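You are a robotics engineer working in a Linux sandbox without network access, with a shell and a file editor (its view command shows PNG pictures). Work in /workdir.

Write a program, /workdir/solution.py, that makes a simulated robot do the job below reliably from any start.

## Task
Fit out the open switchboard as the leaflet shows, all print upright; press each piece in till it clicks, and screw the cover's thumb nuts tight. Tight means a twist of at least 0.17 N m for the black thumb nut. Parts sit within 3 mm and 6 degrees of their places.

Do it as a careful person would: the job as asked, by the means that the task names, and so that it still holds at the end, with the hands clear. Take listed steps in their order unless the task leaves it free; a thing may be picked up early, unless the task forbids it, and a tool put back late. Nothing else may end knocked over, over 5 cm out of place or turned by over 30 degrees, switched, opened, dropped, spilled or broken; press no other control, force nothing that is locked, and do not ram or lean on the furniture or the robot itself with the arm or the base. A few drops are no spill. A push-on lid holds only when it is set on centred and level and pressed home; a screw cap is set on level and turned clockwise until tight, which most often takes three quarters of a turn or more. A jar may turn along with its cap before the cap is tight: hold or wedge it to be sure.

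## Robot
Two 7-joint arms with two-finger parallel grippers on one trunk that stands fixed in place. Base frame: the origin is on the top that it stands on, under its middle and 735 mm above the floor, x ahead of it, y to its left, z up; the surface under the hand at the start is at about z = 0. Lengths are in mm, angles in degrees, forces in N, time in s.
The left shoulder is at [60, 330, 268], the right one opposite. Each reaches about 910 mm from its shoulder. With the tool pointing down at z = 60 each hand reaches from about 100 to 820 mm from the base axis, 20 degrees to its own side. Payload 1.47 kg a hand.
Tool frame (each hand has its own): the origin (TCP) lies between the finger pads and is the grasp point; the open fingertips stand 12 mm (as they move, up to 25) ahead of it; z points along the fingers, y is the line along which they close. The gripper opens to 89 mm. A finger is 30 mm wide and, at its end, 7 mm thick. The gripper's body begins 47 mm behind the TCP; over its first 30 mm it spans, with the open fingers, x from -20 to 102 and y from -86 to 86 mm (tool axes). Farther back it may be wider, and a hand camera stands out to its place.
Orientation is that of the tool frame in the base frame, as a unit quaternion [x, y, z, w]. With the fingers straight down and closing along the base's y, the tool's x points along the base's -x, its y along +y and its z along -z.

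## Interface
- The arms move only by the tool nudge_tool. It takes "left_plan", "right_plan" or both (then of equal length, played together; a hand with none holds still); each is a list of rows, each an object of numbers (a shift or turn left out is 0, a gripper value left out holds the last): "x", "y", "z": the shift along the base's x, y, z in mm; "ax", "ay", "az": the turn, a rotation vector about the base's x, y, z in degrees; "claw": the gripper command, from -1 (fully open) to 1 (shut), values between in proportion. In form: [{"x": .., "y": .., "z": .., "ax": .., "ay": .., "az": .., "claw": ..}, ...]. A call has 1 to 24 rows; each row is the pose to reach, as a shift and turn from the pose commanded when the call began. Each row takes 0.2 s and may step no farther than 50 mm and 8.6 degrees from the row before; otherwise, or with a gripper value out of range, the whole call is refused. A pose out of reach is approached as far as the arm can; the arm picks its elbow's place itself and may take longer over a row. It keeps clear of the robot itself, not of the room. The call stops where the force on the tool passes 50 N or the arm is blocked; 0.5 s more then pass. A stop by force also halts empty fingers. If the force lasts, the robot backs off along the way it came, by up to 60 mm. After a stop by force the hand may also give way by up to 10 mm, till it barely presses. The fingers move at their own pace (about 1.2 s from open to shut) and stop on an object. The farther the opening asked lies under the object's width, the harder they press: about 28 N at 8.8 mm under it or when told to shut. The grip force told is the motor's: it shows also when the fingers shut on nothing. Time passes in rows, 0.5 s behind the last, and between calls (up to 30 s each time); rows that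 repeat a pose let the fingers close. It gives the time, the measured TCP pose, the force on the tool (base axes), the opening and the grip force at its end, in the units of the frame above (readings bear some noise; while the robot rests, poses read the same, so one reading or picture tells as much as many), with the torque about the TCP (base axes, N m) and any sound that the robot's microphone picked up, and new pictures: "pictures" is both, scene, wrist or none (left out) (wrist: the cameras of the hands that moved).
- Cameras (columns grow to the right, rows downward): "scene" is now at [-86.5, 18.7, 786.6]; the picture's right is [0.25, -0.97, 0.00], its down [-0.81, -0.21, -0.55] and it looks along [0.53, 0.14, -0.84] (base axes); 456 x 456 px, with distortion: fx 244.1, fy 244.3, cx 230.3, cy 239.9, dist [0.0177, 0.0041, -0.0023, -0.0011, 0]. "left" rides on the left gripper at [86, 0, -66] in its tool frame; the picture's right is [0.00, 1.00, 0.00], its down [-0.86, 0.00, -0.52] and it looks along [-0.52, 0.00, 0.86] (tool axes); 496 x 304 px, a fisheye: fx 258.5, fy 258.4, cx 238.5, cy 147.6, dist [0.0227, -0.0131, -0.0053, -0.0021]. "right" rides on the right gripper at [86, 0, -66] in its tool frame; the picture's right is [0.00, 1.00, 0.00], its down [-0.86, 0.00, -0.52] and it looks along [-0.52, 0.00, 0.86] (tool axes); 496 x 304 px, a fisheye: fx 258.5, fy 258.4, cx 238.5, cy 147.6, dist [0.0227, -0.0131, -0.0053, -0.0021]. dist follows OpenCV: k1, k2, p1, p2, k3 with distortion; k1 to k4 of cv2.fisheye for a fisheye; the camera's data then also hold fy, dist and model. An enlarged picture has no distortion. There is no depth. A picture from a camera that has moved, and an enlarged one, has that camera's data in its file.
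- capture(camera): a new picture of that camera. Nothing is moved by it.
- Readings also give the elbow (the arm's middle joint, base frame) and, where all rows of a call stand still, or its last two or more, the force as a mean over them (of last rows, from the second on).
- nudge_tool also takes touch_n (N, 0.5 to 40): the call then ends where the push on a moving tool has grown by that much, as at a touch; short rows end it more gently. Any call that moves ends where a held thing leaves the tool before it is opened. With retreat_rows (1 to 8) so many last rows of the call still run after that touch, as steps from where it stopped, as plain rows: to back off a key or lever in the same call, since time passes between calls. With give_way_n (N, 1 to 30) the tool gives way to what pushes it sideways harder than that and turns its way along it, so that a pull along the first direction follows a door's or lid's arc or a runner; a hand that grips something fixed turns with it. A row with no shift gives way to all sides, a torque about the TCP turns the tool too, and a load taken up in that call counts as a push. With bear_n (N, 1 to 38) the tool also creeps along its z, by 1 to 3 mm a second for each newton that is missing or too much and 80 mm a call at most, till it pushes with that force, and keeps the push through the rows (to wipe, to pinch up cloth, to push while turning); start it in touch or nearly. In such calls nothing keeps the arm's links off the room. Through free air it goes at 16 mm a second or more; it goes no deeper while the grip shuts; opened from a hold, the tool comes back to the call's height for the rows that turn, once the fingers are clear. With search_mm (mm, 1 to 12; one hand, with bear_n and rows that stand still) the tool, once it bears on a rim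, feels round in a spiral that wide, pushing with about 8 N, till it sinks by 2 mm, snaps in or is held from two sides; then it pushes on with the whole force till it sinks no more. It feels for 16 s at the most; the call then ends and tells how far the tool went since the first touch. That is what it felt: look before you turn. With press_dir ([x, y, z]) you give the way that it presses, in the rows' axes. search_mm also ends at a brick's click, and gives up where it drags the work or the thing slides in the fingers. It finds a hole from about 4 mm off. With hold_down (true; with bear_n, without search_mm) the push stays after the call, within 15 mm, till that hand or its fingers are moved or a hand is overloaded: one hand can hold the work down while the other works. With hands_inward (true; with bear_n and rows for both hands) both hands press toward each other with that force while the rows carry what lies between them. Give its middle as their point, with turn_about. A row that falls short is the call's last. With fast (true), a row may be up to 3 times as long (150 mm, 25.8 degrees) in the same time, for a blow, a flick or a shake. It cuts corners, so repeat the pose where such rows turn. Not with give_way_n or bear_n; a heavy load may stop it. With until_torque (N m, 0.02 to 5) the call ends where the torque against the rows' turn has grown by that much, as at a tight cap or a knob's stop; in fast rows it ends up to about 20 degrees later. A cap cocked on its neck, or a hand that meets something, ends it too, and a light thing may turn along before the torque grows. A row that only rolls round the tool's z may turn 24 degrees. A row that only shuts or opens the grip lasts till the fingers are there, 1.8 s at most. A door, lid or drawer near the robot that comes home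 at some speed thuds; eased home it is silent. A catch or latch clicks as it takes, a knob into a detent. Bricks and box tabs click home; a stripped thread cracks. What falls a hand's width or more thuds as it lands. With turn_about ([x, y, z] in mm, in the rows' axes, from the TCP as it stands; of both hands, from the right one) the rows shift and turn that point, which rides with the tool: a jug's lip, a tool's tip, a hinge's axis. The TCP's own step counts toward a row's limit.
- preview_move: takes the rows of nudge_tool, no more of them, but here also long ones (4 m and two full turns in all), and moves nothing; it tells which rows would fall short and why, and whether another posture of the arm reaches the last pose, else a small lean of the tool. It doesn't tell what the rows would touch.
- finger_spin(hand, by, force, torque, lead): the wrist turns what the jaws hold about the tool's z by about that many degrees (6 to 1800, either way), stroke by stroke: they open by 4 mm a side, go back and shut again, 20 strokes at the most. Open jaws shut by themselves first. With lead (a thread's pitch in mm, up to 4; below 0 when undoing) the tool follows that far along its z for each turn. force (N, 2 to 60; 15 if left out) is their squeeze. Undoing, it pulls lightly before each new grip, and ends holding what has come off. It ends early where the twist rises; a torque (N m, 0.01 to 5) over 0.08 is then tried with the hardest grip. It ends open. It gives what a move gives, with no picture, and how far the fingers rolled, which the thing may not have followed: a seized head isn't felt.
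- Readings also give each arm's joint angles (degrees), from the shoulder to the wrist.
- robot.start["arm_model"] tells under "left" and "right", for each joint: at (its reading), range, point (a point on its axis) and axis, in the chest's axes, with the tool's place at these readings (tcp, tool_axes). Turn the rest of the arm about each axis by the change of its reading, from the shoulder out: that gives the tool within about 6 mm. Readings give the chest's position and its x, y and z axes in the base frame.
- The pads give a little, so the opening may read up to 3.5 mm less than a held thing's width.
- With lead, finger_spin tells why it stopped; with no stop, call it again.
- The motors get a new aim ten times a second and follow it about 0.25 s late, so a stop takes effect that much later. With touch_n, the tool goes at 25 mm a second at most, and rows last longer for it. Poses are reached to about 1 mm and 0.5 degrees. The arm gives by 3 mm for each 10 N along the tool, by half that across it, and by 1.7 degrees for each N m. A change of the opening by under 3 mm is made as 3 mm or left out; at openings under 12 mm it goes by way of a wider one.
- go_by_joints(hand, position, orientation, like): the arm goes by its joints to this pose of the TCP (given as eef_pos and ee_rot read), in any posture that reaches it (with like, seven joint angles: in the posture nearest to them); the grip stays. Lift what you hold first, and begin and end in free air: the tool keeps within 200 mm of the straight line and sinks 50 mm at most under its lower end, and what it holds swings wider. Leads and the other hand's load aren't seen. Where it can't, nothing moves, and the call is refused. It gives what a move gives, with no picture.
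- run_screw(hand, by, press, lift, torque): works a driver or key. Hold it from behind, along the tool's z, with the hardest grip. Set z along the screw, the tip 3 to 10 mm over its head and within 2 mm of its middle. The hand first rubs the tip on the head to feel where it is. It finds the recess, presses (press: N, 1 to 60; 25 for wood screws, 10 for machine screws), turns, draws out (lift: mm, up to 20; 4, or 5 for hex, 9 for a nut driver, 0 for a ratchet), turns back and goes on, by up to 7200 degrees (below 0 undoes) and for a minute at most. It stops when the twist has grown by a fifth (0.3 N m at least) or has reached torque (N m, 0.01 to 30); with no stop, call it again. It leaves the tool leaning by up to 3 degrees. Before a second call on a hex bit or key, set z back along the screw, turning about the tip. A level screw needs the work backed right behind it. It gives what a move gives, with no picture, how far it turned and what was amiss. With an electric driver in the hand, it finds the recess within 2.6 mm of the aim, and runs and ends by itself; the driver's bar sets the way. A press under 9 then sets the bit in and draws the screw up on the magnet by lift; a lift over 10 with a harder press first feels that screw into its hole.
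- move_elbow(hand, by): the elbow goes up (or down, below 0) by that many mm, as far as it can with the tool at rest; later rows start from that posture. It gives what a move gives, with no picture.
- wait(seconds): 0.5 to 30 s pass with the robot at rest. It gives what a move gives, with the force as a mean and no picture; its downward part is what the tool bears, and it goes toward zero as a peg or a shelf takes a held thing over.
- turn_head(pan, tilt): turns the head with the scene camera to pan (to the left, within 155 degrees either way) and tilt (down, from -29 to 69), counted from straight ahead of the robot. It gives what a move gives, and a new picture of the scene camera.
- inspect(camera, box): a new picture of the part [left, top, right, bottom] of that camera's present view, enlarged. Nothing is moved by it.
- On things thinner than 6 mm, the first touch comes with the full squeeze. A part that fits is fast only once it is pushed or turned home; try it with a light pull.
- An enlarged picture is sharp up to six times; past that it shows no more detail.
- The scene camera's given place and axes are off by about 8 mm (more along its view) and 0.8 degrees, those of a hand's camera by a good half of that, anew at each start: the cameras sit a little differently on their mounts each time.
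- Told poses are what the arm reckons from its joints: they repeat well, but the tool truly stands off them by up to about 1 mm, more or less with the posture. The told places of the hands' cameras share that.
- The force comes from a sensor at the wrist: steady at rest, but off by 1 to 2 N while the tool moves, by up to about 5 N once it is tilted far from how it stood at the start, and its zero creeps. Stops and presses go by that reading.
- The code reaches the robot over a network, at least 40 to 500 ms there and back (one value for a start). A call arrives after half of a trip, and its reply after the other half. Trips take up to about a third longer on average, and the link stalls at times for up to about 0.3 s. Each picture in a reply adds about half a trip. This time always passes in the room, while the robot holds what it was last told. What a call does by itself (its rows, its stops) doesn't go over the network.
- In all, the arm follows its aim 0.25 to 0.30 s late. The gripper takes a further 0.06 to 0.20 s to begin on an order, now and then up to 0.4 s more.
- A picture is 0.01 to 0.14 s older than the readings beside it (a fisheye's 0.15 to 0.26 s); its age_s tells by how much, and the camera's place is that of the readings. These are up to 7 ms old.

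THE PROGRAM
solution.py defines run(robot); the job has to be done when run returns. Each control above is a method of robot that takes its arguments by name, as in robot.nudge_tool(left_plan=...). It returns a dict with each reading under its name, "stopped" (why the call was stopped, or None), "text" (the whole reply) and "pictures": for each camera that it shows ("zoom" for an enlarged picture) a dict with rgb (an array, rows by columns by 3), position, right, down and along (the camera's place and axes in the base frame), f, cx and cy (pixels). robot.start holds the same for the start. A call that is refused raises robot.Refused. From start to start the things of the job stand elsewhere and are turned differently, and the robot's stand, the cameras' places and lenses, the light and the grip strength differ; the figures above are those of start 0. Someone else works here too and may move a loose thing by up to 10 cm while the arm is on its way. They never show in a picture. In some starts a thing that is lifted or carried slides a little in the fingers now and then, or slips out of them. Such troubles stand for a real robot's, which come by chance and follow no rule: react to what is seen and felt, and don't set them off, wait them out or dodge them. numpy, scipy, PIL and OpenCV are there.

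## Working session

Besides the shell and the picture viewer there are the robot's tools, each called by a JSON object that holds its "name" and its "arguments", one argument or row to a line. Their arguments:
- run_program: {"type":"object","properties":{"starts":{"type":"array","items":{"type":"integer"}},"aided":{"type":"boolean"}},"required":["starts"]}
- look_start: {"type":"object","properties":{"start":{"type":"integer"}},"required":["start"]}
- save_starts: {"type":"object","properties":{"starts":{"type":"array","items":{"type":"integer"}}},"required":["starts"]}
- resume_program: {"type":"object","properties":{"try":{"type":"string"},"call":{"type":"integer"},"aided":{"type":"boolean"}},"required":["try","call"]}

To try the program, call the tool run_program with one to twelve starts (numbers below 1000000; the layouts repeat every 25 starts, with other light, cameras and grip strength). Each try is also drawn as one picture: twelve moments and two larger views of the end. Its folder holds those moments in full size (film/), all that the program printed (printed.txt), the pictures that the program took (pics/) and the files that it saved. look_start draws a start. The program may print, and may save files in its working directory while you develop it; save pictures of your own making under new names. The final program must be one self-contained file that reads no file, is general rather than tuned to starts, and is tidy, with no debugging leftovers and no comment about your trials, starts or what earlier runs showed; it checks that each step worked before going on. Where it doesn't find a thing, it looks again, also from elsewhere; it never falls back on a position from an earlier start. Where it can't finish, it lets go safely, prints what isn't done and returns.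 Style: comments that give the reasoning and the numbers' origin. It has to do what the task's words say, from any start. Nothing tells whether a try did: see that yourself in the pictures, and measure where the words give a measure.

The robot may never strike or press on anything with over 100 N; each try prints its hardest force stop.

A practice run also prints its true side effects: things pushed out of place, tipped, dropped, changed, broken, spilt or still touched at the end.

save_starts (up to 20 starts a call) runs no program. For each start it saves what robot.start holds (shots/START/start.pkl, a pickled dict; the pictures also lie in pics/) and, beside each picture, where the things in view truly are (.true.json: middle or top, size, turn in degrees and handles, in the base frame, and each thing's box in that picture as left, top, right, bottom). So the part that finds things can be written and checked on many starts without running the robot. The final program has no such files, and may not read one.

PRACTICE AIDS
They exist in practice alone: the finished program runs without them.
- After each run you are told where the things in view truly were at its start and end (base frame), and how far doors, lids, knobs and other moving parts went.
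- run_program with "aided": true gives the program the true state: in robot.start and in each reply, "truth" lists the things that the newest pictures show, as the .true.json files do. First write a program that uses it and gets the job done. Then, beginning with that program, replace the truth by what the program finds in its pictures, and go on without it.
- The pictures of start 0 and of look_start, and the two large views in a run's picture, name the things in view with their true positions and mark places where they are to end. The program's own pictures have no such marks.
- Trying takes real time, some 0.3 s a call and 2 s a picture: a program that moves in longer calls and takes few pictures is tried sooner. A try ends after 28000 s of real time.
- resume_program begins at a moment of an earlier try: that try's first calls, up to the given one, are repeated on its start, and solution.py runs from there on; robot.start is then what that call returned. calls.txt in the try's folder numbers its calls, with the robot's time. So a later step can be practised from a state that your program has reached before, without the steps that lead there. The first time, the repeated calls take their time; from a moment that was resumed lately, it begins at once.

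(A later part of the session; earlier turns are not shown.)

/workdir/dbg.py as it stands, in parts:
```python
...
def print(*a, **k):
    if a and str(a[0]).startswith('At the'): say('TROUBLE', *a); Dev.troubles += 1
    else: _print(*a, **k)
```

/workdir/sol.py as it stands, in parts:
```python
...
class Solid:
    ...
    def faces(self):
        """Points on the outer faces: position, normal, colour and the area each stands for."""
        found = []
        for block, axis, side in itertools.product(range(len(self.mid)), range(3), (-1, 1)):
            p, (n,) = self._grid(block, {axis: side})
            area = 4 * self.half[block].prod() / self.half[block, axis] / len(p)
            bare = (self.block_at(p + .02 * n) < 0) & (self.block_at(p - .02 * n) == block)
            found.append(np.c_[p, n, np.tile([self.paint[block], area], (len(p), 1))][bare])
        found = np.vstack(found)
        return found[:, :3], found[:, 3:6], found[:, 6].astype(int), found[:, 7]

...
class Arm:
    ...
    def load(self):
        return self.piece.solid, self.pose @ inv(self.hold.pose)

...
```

View /workdir/v/last.png

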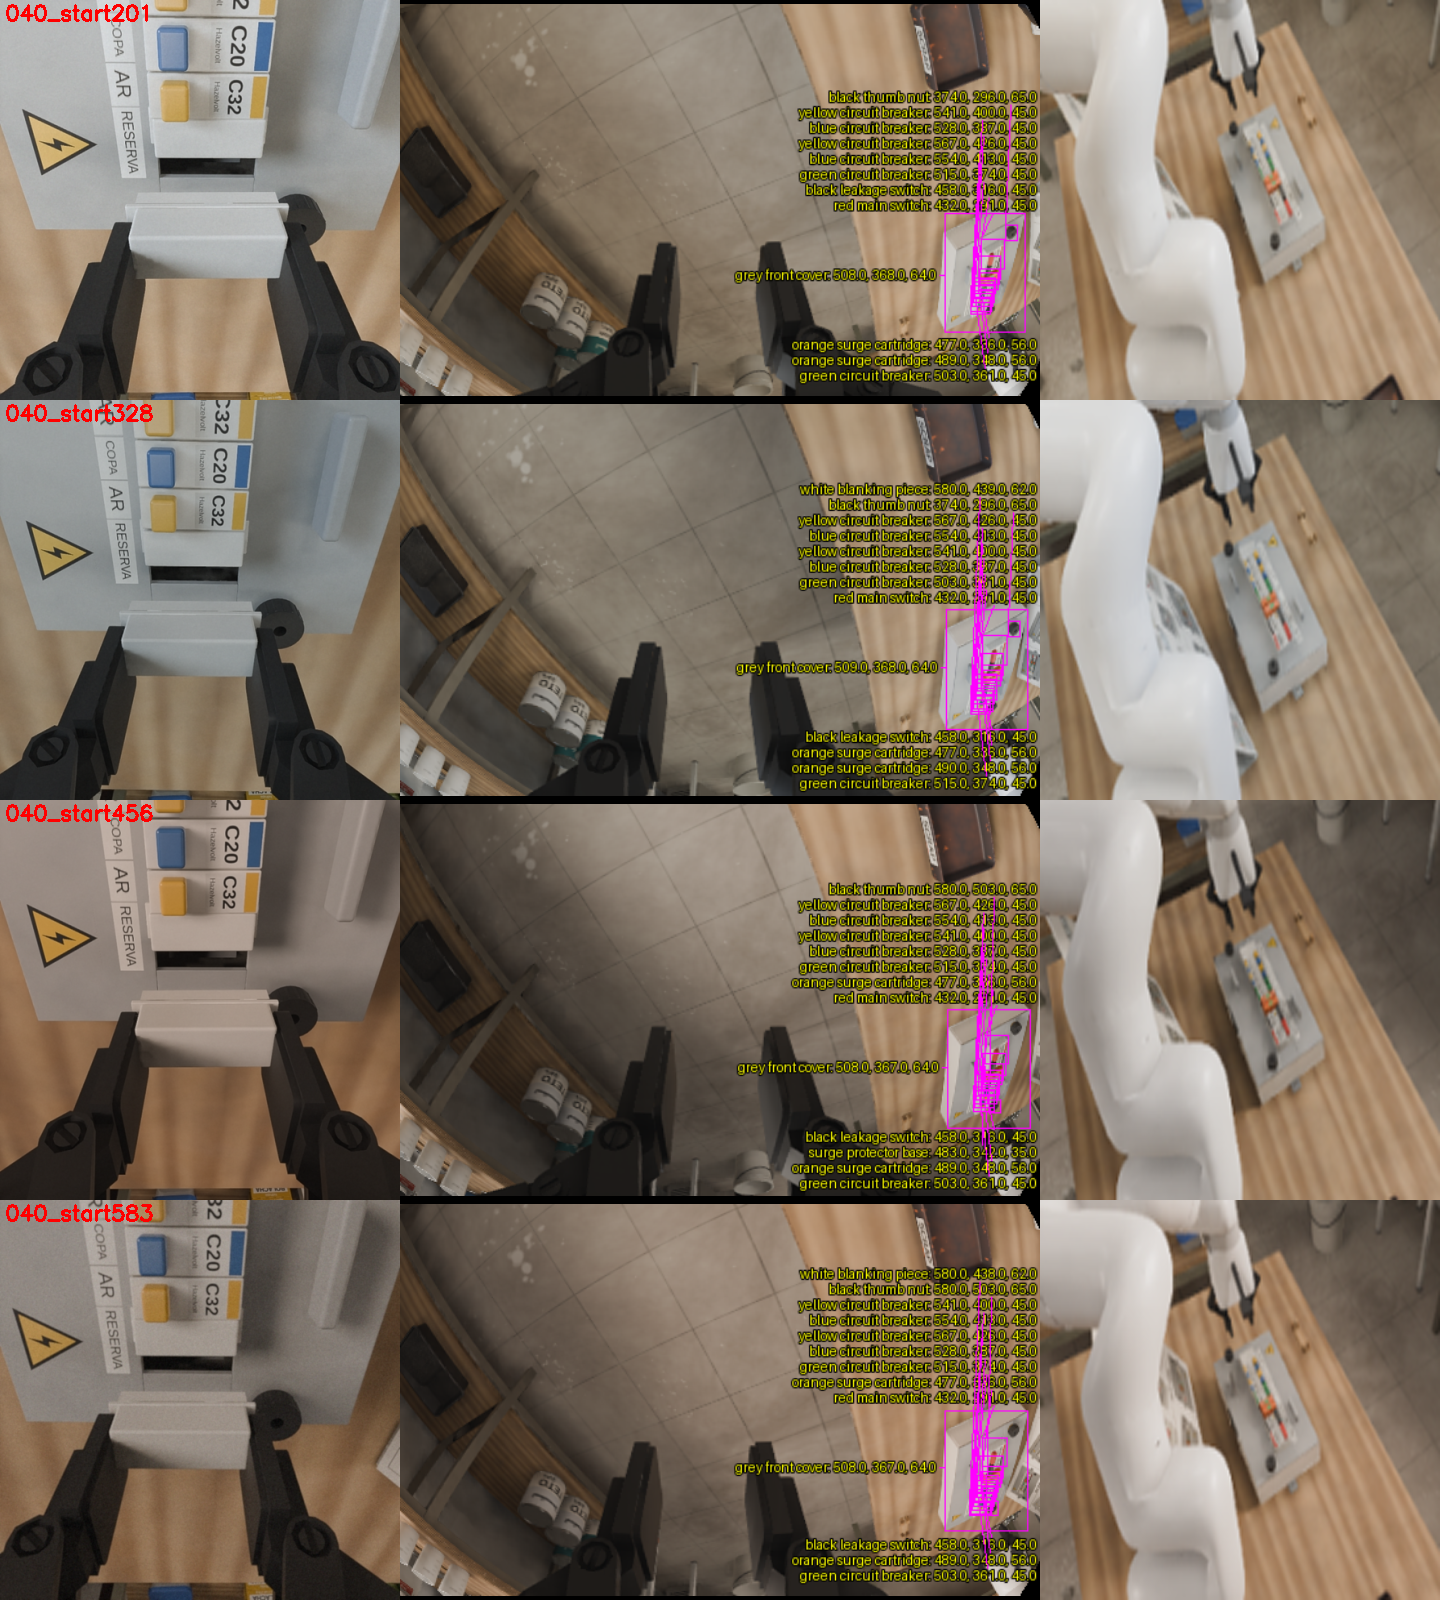

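```bash
cd /workdir && cat > cart.py <<'P'
import sys,glob,cv2,json,numpy as np
# the latest enlarged picture that shows the seated cartridges well
ims=[]
for d in sys.argv[1:]:
    best=None
    P=sorted(glob.glob(d+'/pics/*_zoom.json'),key=lambda f:int(f.split('/')[-1].split('_')[0]))
    for f in P[len(P)*6//10:]:
        c=json.load(open(f)); pos=np.array(c['position']); R=np.array([c['right'],c['down'],c['along']])
        q=R@(np.array([483,342,77.])-pos); u=q[:2]/q[2]*c['f']+[c['cx'],c['cy']]
        im=cv2.imread(f[:-4]+'png'); h=int(45*c['f']/q[2])
        if q[2]>0 and (u>h*.7).all() and (u<np.array(im.shape[1::-1])*[1,.6]-h*.5).all() and (best is None or q[2]<best[0]+15): best=q[2],im,u,h,f
    _,im,u,h,f=best
    crop=cv2.resize(cv2.getRectSubPix(im,(2*h,2*h),tuple(map(float,u))),(330,330)); cv2.putText(crop,d[-9:]+' '+f.split('/')[-1][:3],(5,20),0,.6,(0,0,255),2); ims.append(crop)
cv2.imwrite('v/last.png',np.hstack(ims))
P
python3 cart.py runs/040_start*; cat runs/040_start328/printed.txt; grep -n "" runs/040_start328/calls.txt | sed -n 1,3p
```

```text
At the green breaker: the green breaker has met something on its way in.
At the green breaker: the green breaker has met something on its way in.
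At the blue breaker: the blue breaker has left the fingers.
The switchboard is complete; 15 pieces were heard to click.
1:1 2.5 s go_by_joints
2:2 2.8 s inspect
3:3 4.5 s go_by_joints
```

View /workdir/v/last.png

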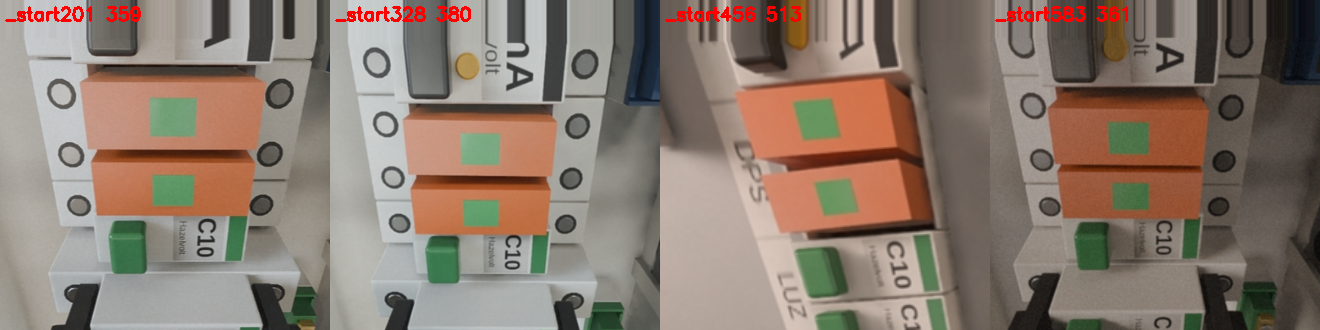

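```bash
cd /workdir && ls runs/040_start328/pics/*.png | sed 's/.*\///' | sort -n | awk -F_ '$1>300 && $1<385' | tr '\n' ' '; echo; sed -n 305,365p runs/040_start328/calls.txt | awk '{printf "%s:%s:%s  ", $1,$2,substr($4,1,5)}'
```

```text
307_zoom.png 315_zoom.png 317_zoom.png 328_zoom.png 333_zoom.png 335_zoom.png 345_zoom.png 349_zoom.png 357_zoom.png 363_zoom.png 365_zoom.png 372_zoom.png 374_zoom.png 378_zoom.png 380_zoom.png 
305:725.4:inspe  306:728.0:go_by  307:733.3:nudge  308:735.4:nudge  309:736.6:nudge  310:738.8:go_by  311:741.3:go_by  312:743.3:nudge  313:743.5:inspe  314:747.5:nudge  315:749.7:nudge  316:751.4:nudge  317:753.9:go_by  318:754.2:inspe  319:759.3:nudge  320:759.5:inspe  321:761.6:nudge  322:779.0:nudge  323:796.0:nudge  324:797.8:nudge  325:799.0:go_by  326:799.3:inspe  327:803.5:nudge  328:803.7:inspe  329:805.5:nudge  330:807.1:nudge  331:808.3:go_by  332:808.6:inspe  333:812.8:nudge  334:813.1:inspe  335:815.4:nudge  336:817.9:nudge  337:820.3:nudge  338:822.8:nudge  339:824.2:nudge  340:825.4:nudge  341:828.5:go_by  342:830.5:nudge  343:830.8:inspe  344:834.8:nudge  345:837.0:nudge  346:838.8:nudge  347:841.4:go_by  348:841.7:inspe  349:846.7:nudge  350:847.0:inspe  351:849.2:nudge  352:851.7:nudge  353:854.1:nudge  354:856.5:nudge  355:857.7:nudge  356:859.0:nudge  357:862.2:go_by  358:864.2:nudge  359:864.5:inspe  360:868.5:nudge  361:870.6:nudge  362:872.5:nudge  363:875.1:go_by  364:875.4:inspe  365:880.3:nudge  
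```

```bash
cd /workdir && python3 - <<'P'
import cv2,numpy as np
ims=[]
for n in (328,333,335,345,349,357,363,365):
    im=cv2.resize(cv2.imread(f'runs/040_start328/pics/{n}_zoom.png'),(440,440),interpolation=cv2.INTER_AREA); cv2.putText(im,str(n),(5,20),0,.7,(0,0,255),2); ims.append(im)
cv2.imwrite('v/last.png',np.vstack([np.hstack(ims[:4]),np.hstack(ims[4:])]))
P
```

```text
(no output)
```

View /workdir/v/last.png

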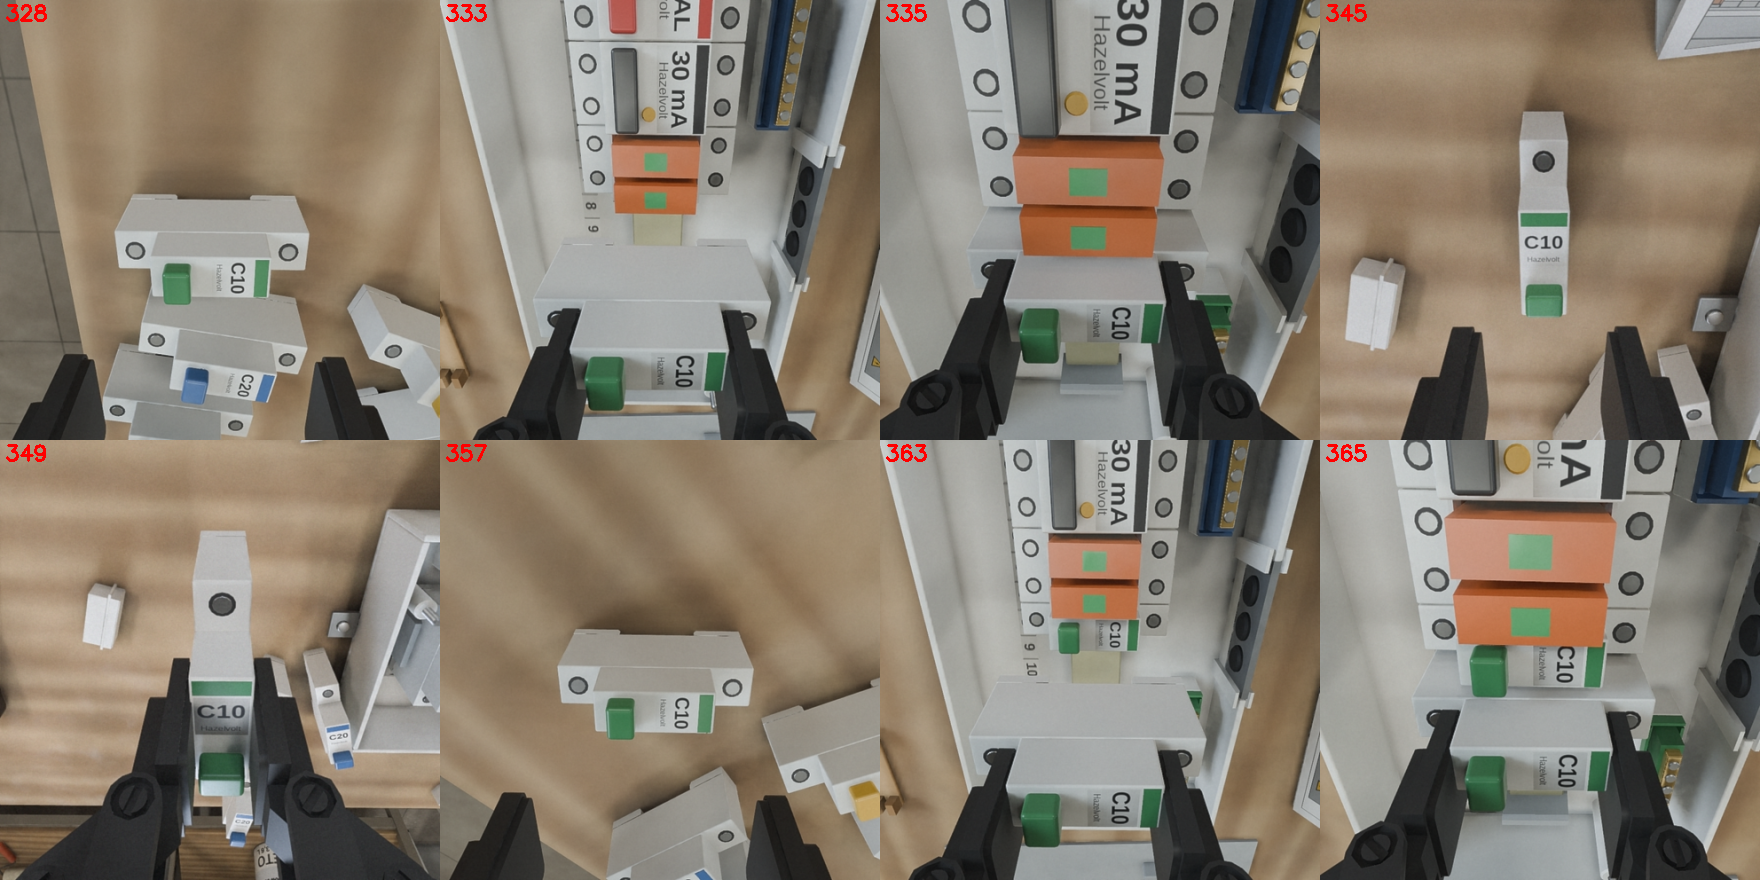

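```bash
cd /workdir && cat > pm.py <<'P'
import sys,glob,cv2,numpy as np
d=sys.argv[1]; a,b=map(int,sys.argv[2:4])
P=sorted(glob.glob(d+'/pics/*_zoom.png'),key=lambda f:int(f.split('/')[-1].split('_')[0]))
C=[int(l.split()[0]) for l in open(d+'/calls.txt') if 'inspect' in l]; print(len(P),len(C))
ims=[]
for c,f in zip(C,P):
    if a<=c<=b:
        im=cv2.resize(cv2.imread(f),(440,440),interpolation=cv2.INTER_AREA); cv2.putText(im,f'call {c} pic {f.split("/")[-1][:3]}',(5,20),0,.7,(0,0,255),2); ims.append(im)
while len(ims)%4: ims.append(ims[0]*0)
cv2.imwrite('v/last.png',np.vstack([np.hstack(ims[i:i+4]) for i in range(0,len(ims),4)]))
P
python3 pm.py runs/040_start328 313 350; cat runs/040_start328/pics/335_zoom.json | head -30 | tr -d '\n ' | cut -c1-500
```

```text
115 115
{"position":[449.3,306.9,163.8],"right":[-0.7102,0.704,0.0002],"down":[0.6036,0.6087,0.5149],"along":[0.3624,0.3659,-0.8573],"f":406.0,"cx":246.6,"cy":230.8,"age_s":0.218}
```

View /workdir/v/last.png

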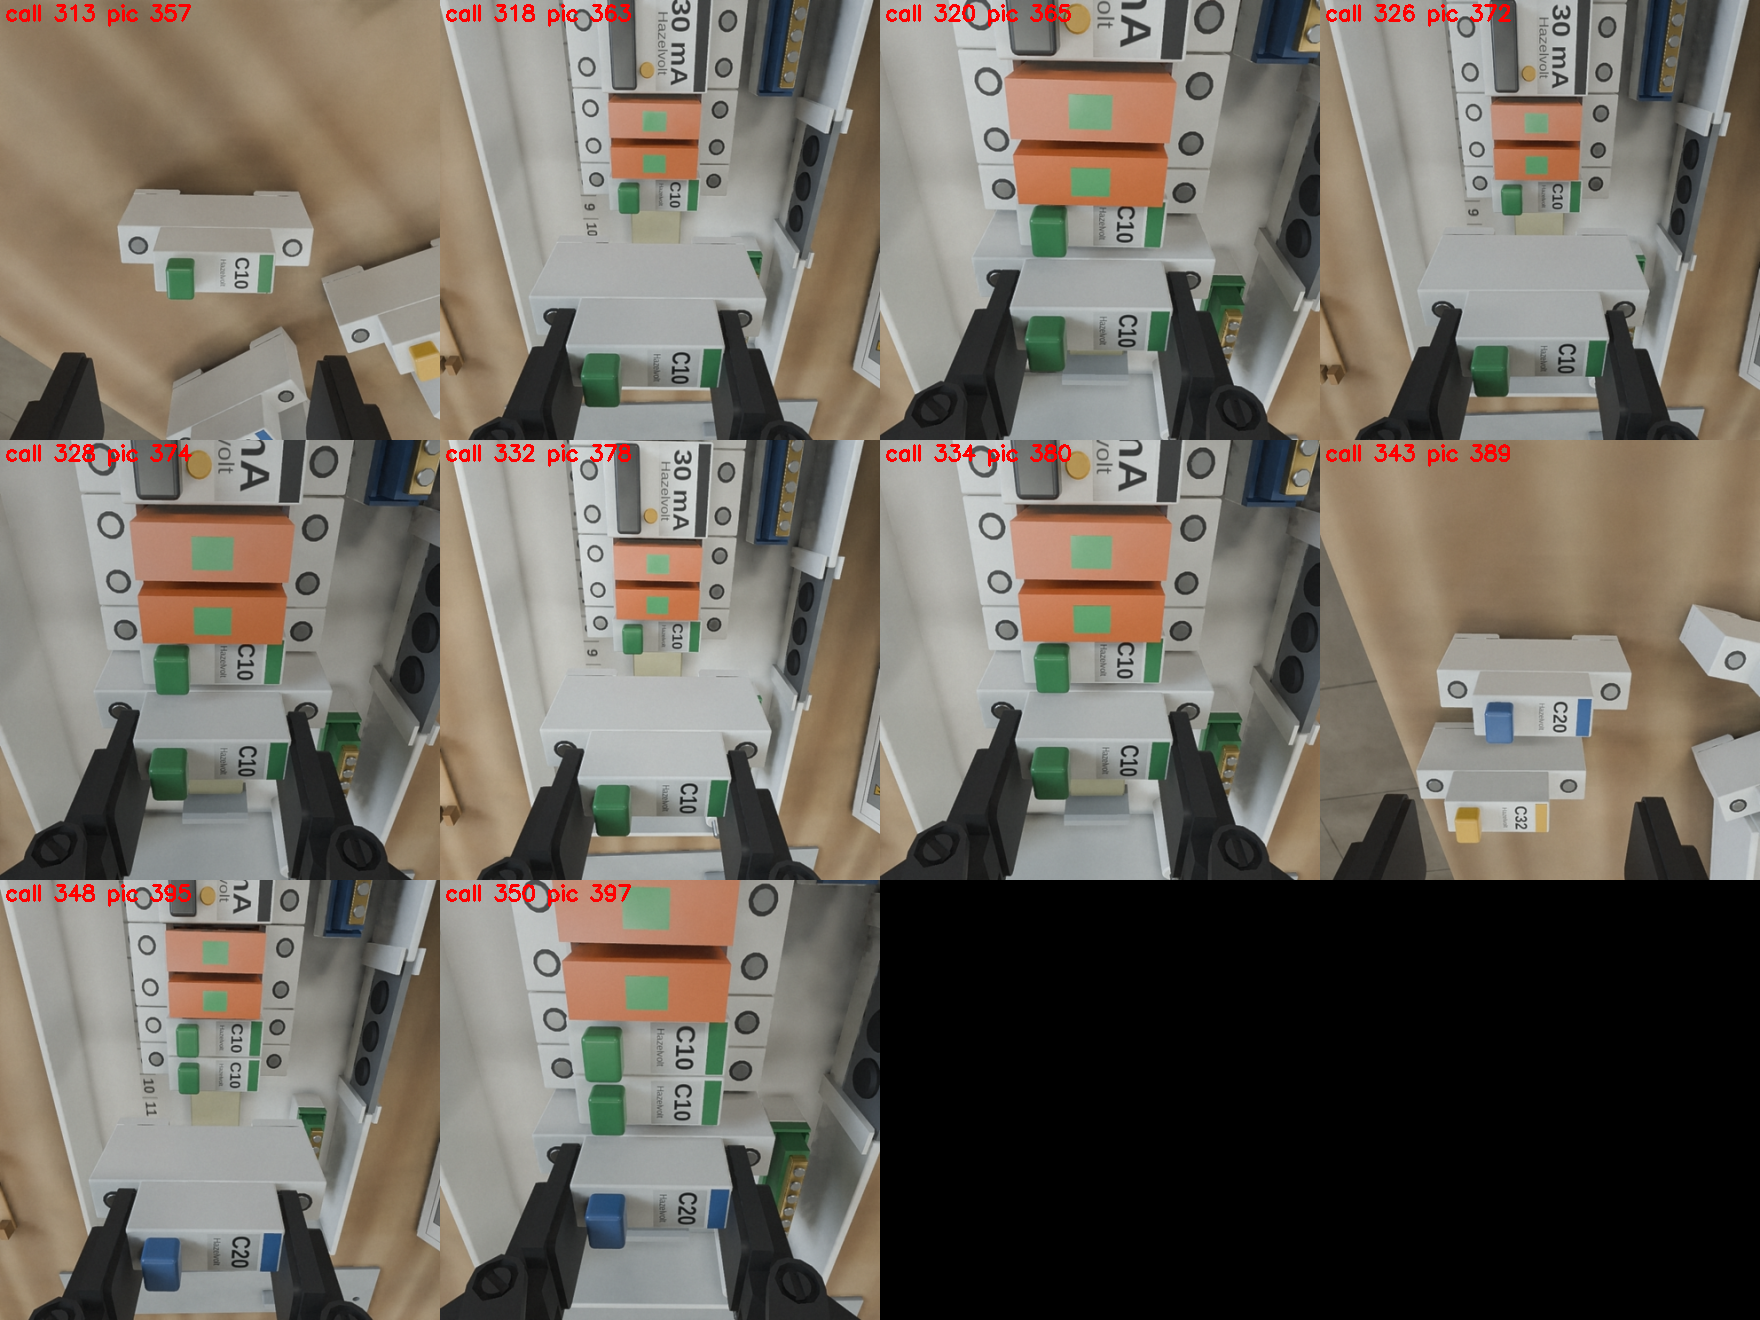

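{"name": "run_program", "arguments": {
  "starts": [711,838,968,1073]
}}

```text
start 711: the program ran to its end; ended at 1630 s after 528 calls; force stops 0; side effects: none; picture: runs/041_start711/film.png
truly, at the start (base frame, mm): grey front cover middle [726.0, 652.0, 11.0], turned 135.0 degrees; cable entry plate middle [650.0, 292.0, 17.0], turned -30.0 degrees; red main switch middle [323.0, 105.0, 18.0], turned -145.0 degrees; black leakage switch middle [270.0, 27.0, 18.0], turned -110.0 degrees; surge protector base middle [127.0, 136.0, 18.0], turned 3.0 degrees; orange surge cartridge middle [605.0, 238.0, 7.0], turned 42.0 degrees; orange surge cartridge middle [394.0, -24.0, 25.0], turned 75.0 degrees; green circuit breaker middle [440.0, 11.0, 38.0], turned 58.0 degrees; green circuit breaker middle [284.0, 201.0, 38.0], turned 62.0 degrees; blue circuit breaker middle [532.0, 97.0, 38.0], turned 48.0 degrees; yellow circuit breaker middle [391.0, 119.0, 38.0], turned 44.0 degrees; blue circuit breaker middle [422.0, 145.0, 38.0], turned 48.0 degrees; yellow circuit breaker middle [334.0, 241.0, 38.0], turned 51.0 degrees; blue neutral bar middle [492.0, 184.0, 5.0], turned -111.0 degrees; green earth bar middle [566.0, 156.0, 5.0], turned -116.0 degrees; black thumb nut middle [457.0, 68.0, 9.0], turned 8.0 degrees
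truly, at the end (base frame, mm): grey front cover middle [509.0, 367.0, 64.0], turned 45.0 degrees; cable entry plate middle [444.0, 432.0, 35.0], turned -135.0 degrees; red main switch middle [432.0, 291.0, 45.0], turned 45.0 degrees; black leakage switch middle [458.0, 316.0, 45.0], turned 45.0 degrees; surge protector base middle [483.0, 342.0, 35.0], turned 45.0 degrees; orange surge cartridge middle [489.0, 348.0, 56.0], turned -135.0 degrees; orange surge cartridge middle [477.0, 336.0, 56.0], turned -136.0 degrees; green circuit breaker middle [503.0, 361.0, 45.0], turned 45.0 degrees; green circuit breaker middle [515.0, 374.0, 45.0], turned 45.0 degrees; blue circuit breaker middle [554.0, 413.0, 45.0], turned 45.0 degrees; yellow circuit breaker middle [567.0, 426.0, 45.0], turned 45.0 degrees; blue circuit breaker middle [528.0, 387.0, 45.0], turned 45.0 degrees; yellow circuit breaker middle [541.0, 400.0, 45.0], turned 45.0 degrees; blue neutral bar middle [404.0, 353.0, 37.0], turned 45.0 degrees; green earth bar middle [524.0, 473.0, 37.0], turned 45.0 degrees; black thumb nut middle [374.0, 296.0, 65.0], turned -35.0 degrees
At the blue breaker: the blue breaker has left the fingers.
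The switchboard is complete; 15 pieces were heard to click.

start 838: the program ran to its end; ended at 1501 s after 571 calls; force stops 0; side effects: none; picture: runs/041_start838/film.png
truly, at the start (base frame, mm): grey front cover middle [787.0, 547.0, 11.0], turned 135.0 degrees; cable entry plate middle [706.0, 399.0, 17.0], turned 76.0 degrees; red main switch middle [345.0, 69.0, 38.0], turned 23.0 degrees; black leakage switch middle [317.0, 6.0, 38.0], turned 45.0 degrees; surge protector base middle [160.0, 193.0, 18.0], turned -46.0 degrees; orange surge cartridge middle [447.0, -27.0, 7.0], turned -41.0 degrees; orange surge cartridge middle [359.0, -124.0, 7.0], turned -104.0 degrees; green circuit breaker middle [465.0, 41.0, 38.0], turned 49.0 degrees; green circuit breaker middle [266.0, 239.0, 38.0], turned 39.0 degrees; blue circuit breaker middle [503.0, 86.0, 38.0], turned 18.0 degrees; yellow circuit breaker middle [384.0, 130.0, 38.0], turned 49.0 degrees; blue circuit breaker middle [414.0, 159.0, 38.0], turned 45.0 degrees; yellow circuit breaker middle [312.0, 292.0, 38.0], turned 19.0 degrees; blue neutral bar middle [555.0, 138.0, 5.0], turned -92.0 degrees; green earth bar middle [359.0, 389.0, 5.0], turned -153.0 degrees; black thumb nut middle [668.0, 269.0, 9.0], turned 3.0 degrees
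truly, at the end (base frame, mm): grey front cover middle [509.0, 368.0, 64.0], turned 45.0 degrees; cable entry plate middle [445.0, 432.0, 35.0], turned 45.0 degrees; red main switch middle [432.0, 291.0, 45.0], turned 45.0 degrees; black leakage switch middle [458.0, 316.0, 45.0], turned 46.0 degrees; surge protector base middle [483.0, 342.0, 35.0], turned 45.0 degrees; orange surge cartridge middle [489.0, 348.0, 56.0], turned -135.0 degrees; orange surge cartridge middle [477.0, 336.0, 56.0], turned -136.0 degrees; green circuit breaker middle [503.0, 361.0, 45.0], turned 45.0 degrees; green circuit breaker middle [515.0, 374.0, 45.0], turned 44.0 degrees; blue circuit breaker middle [528.0, 387.0, 45.0], turned 44.0 degrees; yellow circuit breaker middle [567.0, 426.0, 45.0], turned 44.0 degrees; blue circuit breaker middle [554.0, 413.0, 45.0], turned 44.0 degrees; yellow circuit breaker middle [541.0, 400.0, 45.0], turned 44.0 degrees; blue neutral bar middle [404.0, 353.0, 37.0], turned 45.0 degrees; green earth bar middle [524.0, 473.0, 37.0], turned 45.0 degrees; black thumb nut middle [374.0, 296.0, 65.0], turned 3.0 degrees
At the surge base: the surge base sits badly in the fingers.
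At the green breaker: the green breaker touches 8 mm above the top.
At the yellow breaker: the yellow breaker has left the fingers.
At the blank: the blank has left the fingers.
The switchboard is complete; 15 pieces were heard to click.

start 968: the program ran to its end; ended at 1305 s after 484 calls; force stops 0; side effects: none; picture: runs/041_start968/film.png
truly, at the start (base frame, mm): grey front cover middle [765.0, 586.0, 11.0], turned 132.0 degrees; cable entry plate middle [760.0, 274.0, 17.0], turned 18.0 degrees; red main switch middle [410.0, 15.0, 38.0], turned 60.0 degrees; black leakage switch middle [334.0, -39.0, 38.0], turned 10.0 degrees; surge protector base middle [267.0, 154.0, 28.0], turned 45.0 degrees; orange surge cartridge middle [250.0, 86.0, 7.0], turned 115.0 degrees; orange surge cartridge middle [214.0, 276.0, 7.0], turned -39.0 degrees; green circuit breaker middle [488.0, 160.0, 38.0], turned 65.0 degrees; green circuit breaker middle [302.0, 203.0, 38.0], turned 45.0 degrees; blue circuit breaker middle [487.0, 66.0, 38.0], turned 52.0 degrees; yellow circuit breaker middle [355.0, 103.0, 38.0], turned 46.0 degrees; blue circuit breaker middle [406.0, 131.0, 38.0], turned 44.0 degrees; yellow circuit breaker middle [329.0, 269.0, 38.0], turned 39.0 degrees; blue neutral bar middle [592.0, 157.0, 5.0], turned -170.0 degrees; green earth bar middle [660.0, 302.0, 5.0], turned -46.0 degrees; black thumb nut middle [732.0, 427.0, 9.0], turned 151.0 degrees
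truly, at the end (base frame, mm): grey front cover middle [508.0, 367.0, 64.0], turned 45.0 degrees; cable entry plate middle [444.0, 432.0, 35.0], turned 46.0 degrees; red main switch middle [432.0, 290.0, 45.0], turned 45.0 degrees; black leakage switch middle [458.0, 316.0, 45.0], turned 45.0 degrees; surge protector base middle [483.0, 342.0, 35.0], turned 45.0 degrees; orange surge cartridge middle [477.0, 336.0, 56.0], turned -136.0 degrees; orange surge cartridge middle [489.0, 348.0, 56.0], turned -135.0 degrees; green circuit breaker middle [516.0, 374.0, 45.0], turned 45.0 degrees; green circuit breaker middle [503.0, 361.0, 45.0], turned 45.0 degrees; blue circuit breaker middle [528.0, 387.0, 45.0], turned 45.0 degrees; yellow circuit breaker middle [541.0, 400.0, 45.0], turned 45.0 degrees; blue circuit breaker middle [554.0, 413.0, 45.0], turned 45.0 degrees; yellow circuit breaker middle [567.0, 426.0, 45.0], turned 45.0 degrees; blue neutral bar middle [404.0, 353.0, 37.0], turned 45.0 degrees; green earth bar middle [524.0, 473.0, 37.0], turned 45.0 degrees; black thumb nut middle [581.0, 503.0, 65.0], turned 109.0 degrees
The switchboard is complete; 15 pieces were heard to click.

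start 1073: the program ran to its end; ended at 1668 s after 557 calls; force stops 0; side effects: none; picture: runs/041_start1073/film.png
truly, at the start (base frame, mm): grey front cover middle [696.0, 633.0, 11.0], turned -49.0 degrees; cable entry plate middle [640.0, 440.0, 21.0], turned 136.0 degrees; red main switch middle [360.0, -59.0, 18.0], turned 166.0 degrees; black leakage switch middle [108.0, 90.0, 18.0], turned 55.0 degrees; surge protector base middle [180.0, 235.0, 18.0], turned -122.0 degrees; orange surge cartridge middle [336.0, 62.0, 7.0], turned 153.0 degrees; orange surge cartridge middle [278.0, 4.0, 7.0], turned 48.0 degrees; green circuit breaker middle [435.0, 10.0, 38.0], turned 53.0 degrees; green circuit breaker middle [389.0, 240.0, 38.0], turned 48.0 degrees; blue circuit breaker middle [459.0, 63.0, 38.0], turned 32.0 degrees; yellow circuit breaker middle [367.0, 134.0, 38.0], turned 44.0 degrees; blue circuit breaker middle [401.0, 149.0, 38.0], turned 46.0 degrees; yellow circuit breaker middle [301.0, 220.0, 38.0], turned 52.0 degrees; blue neutral bar middle [573.0, 133.0, 5.0], turned 0.0 degrees; green earth bar middle [468.0, 153.0, 5.0], turned 166.0 degrees; black thumb nut middle [621.0, 297.0, 9.0], turned -167.0 degrees
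truly, at the end (base frame, mm): grey front cover middle [510.0, 368.0, 64.0], turned 45.0 degrees; cable entry plate middle [444.0, 432.0, 35.0], turned 45.0 degrees; red main switch middle [432.0, 291.0, 45.0], turned 45.0 degrees; black leakage switch middle [458.0, 316.0, 45.0], turned 45.0 degrees; surge protector base middle [483.0, 342.0, 35.0], turned 45.0 degrees; orange surge cartridge middle [477.0, 336.0, 56.0], turned 44.0 degrees; orange surge cartridge middle [489.0, 348.0, 56.0], turned -135.0 degrees; green circuit breaker middle [503.0, 361.0, 45.0], turned 45.0 degrees; green circuit breaker middle [515.0, 374.0, 45.0], turned 45.0 degrees; blue circuit breaker middle [528.0, 387.0, 45.0], turned 45.0 degrees; yellow circuit breaker middle [541.0, 400.0, 45.0], turned 45.0 degrees; blue circuit breaker middle [554.0, 413.0, 45.0], turned 45.0 degrees; yellow circuit breaker middle [567.0, 426.0, 45.0], turned 45.0 degrees; blue neutral bar middle [404.0, 353.0, 37.0], turned 45.0 degrees; green earth bar middle [524.0, 473.0, 37.0], turned 45.0 degrees; black thumb nut middle [580.0, 503.0, 65.0], turned 84.0 degrees
At the green bar: the fingers stopped at 0.0 mm on the green bar.
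The switchboard is complete; 15 pieces were heard to click.
```

```bash
cd /workdir && python3 cart.py runs/041_start* && cp v/last.png v/cart.png && python3 - <<'P'
import glob,cv2,numpy as np
a=[];c=[]
for d in sorted(glob.glob('runs/041_start*')):
    P=sorted(glob.glob(d+'/pics/*.png'),key=lambda f:int(f.split('/')[-1].split('_')[0]))
    a.append(cv2.resize(cv2.imread(P[-2]),(330,330),interpolation=cv2.INTER_AREA))
    e=cv2.imread(sorted(glob.glob(d+'/film/*.png'))[-1]); h,w=e.shape[:2]
    c.append(cv2.resize(e[int(h*.32):int(h*.58),int(w*.36):int(w*.53)],(330,330),interpolation=cv2.INTER_CUBIC))
cv2.imwrite('v/last.png',np.vstack([cv2.imread('v/cart.png'),np.hstack(a),np.hstack(c)]))
P
```

```text
(no output)
```

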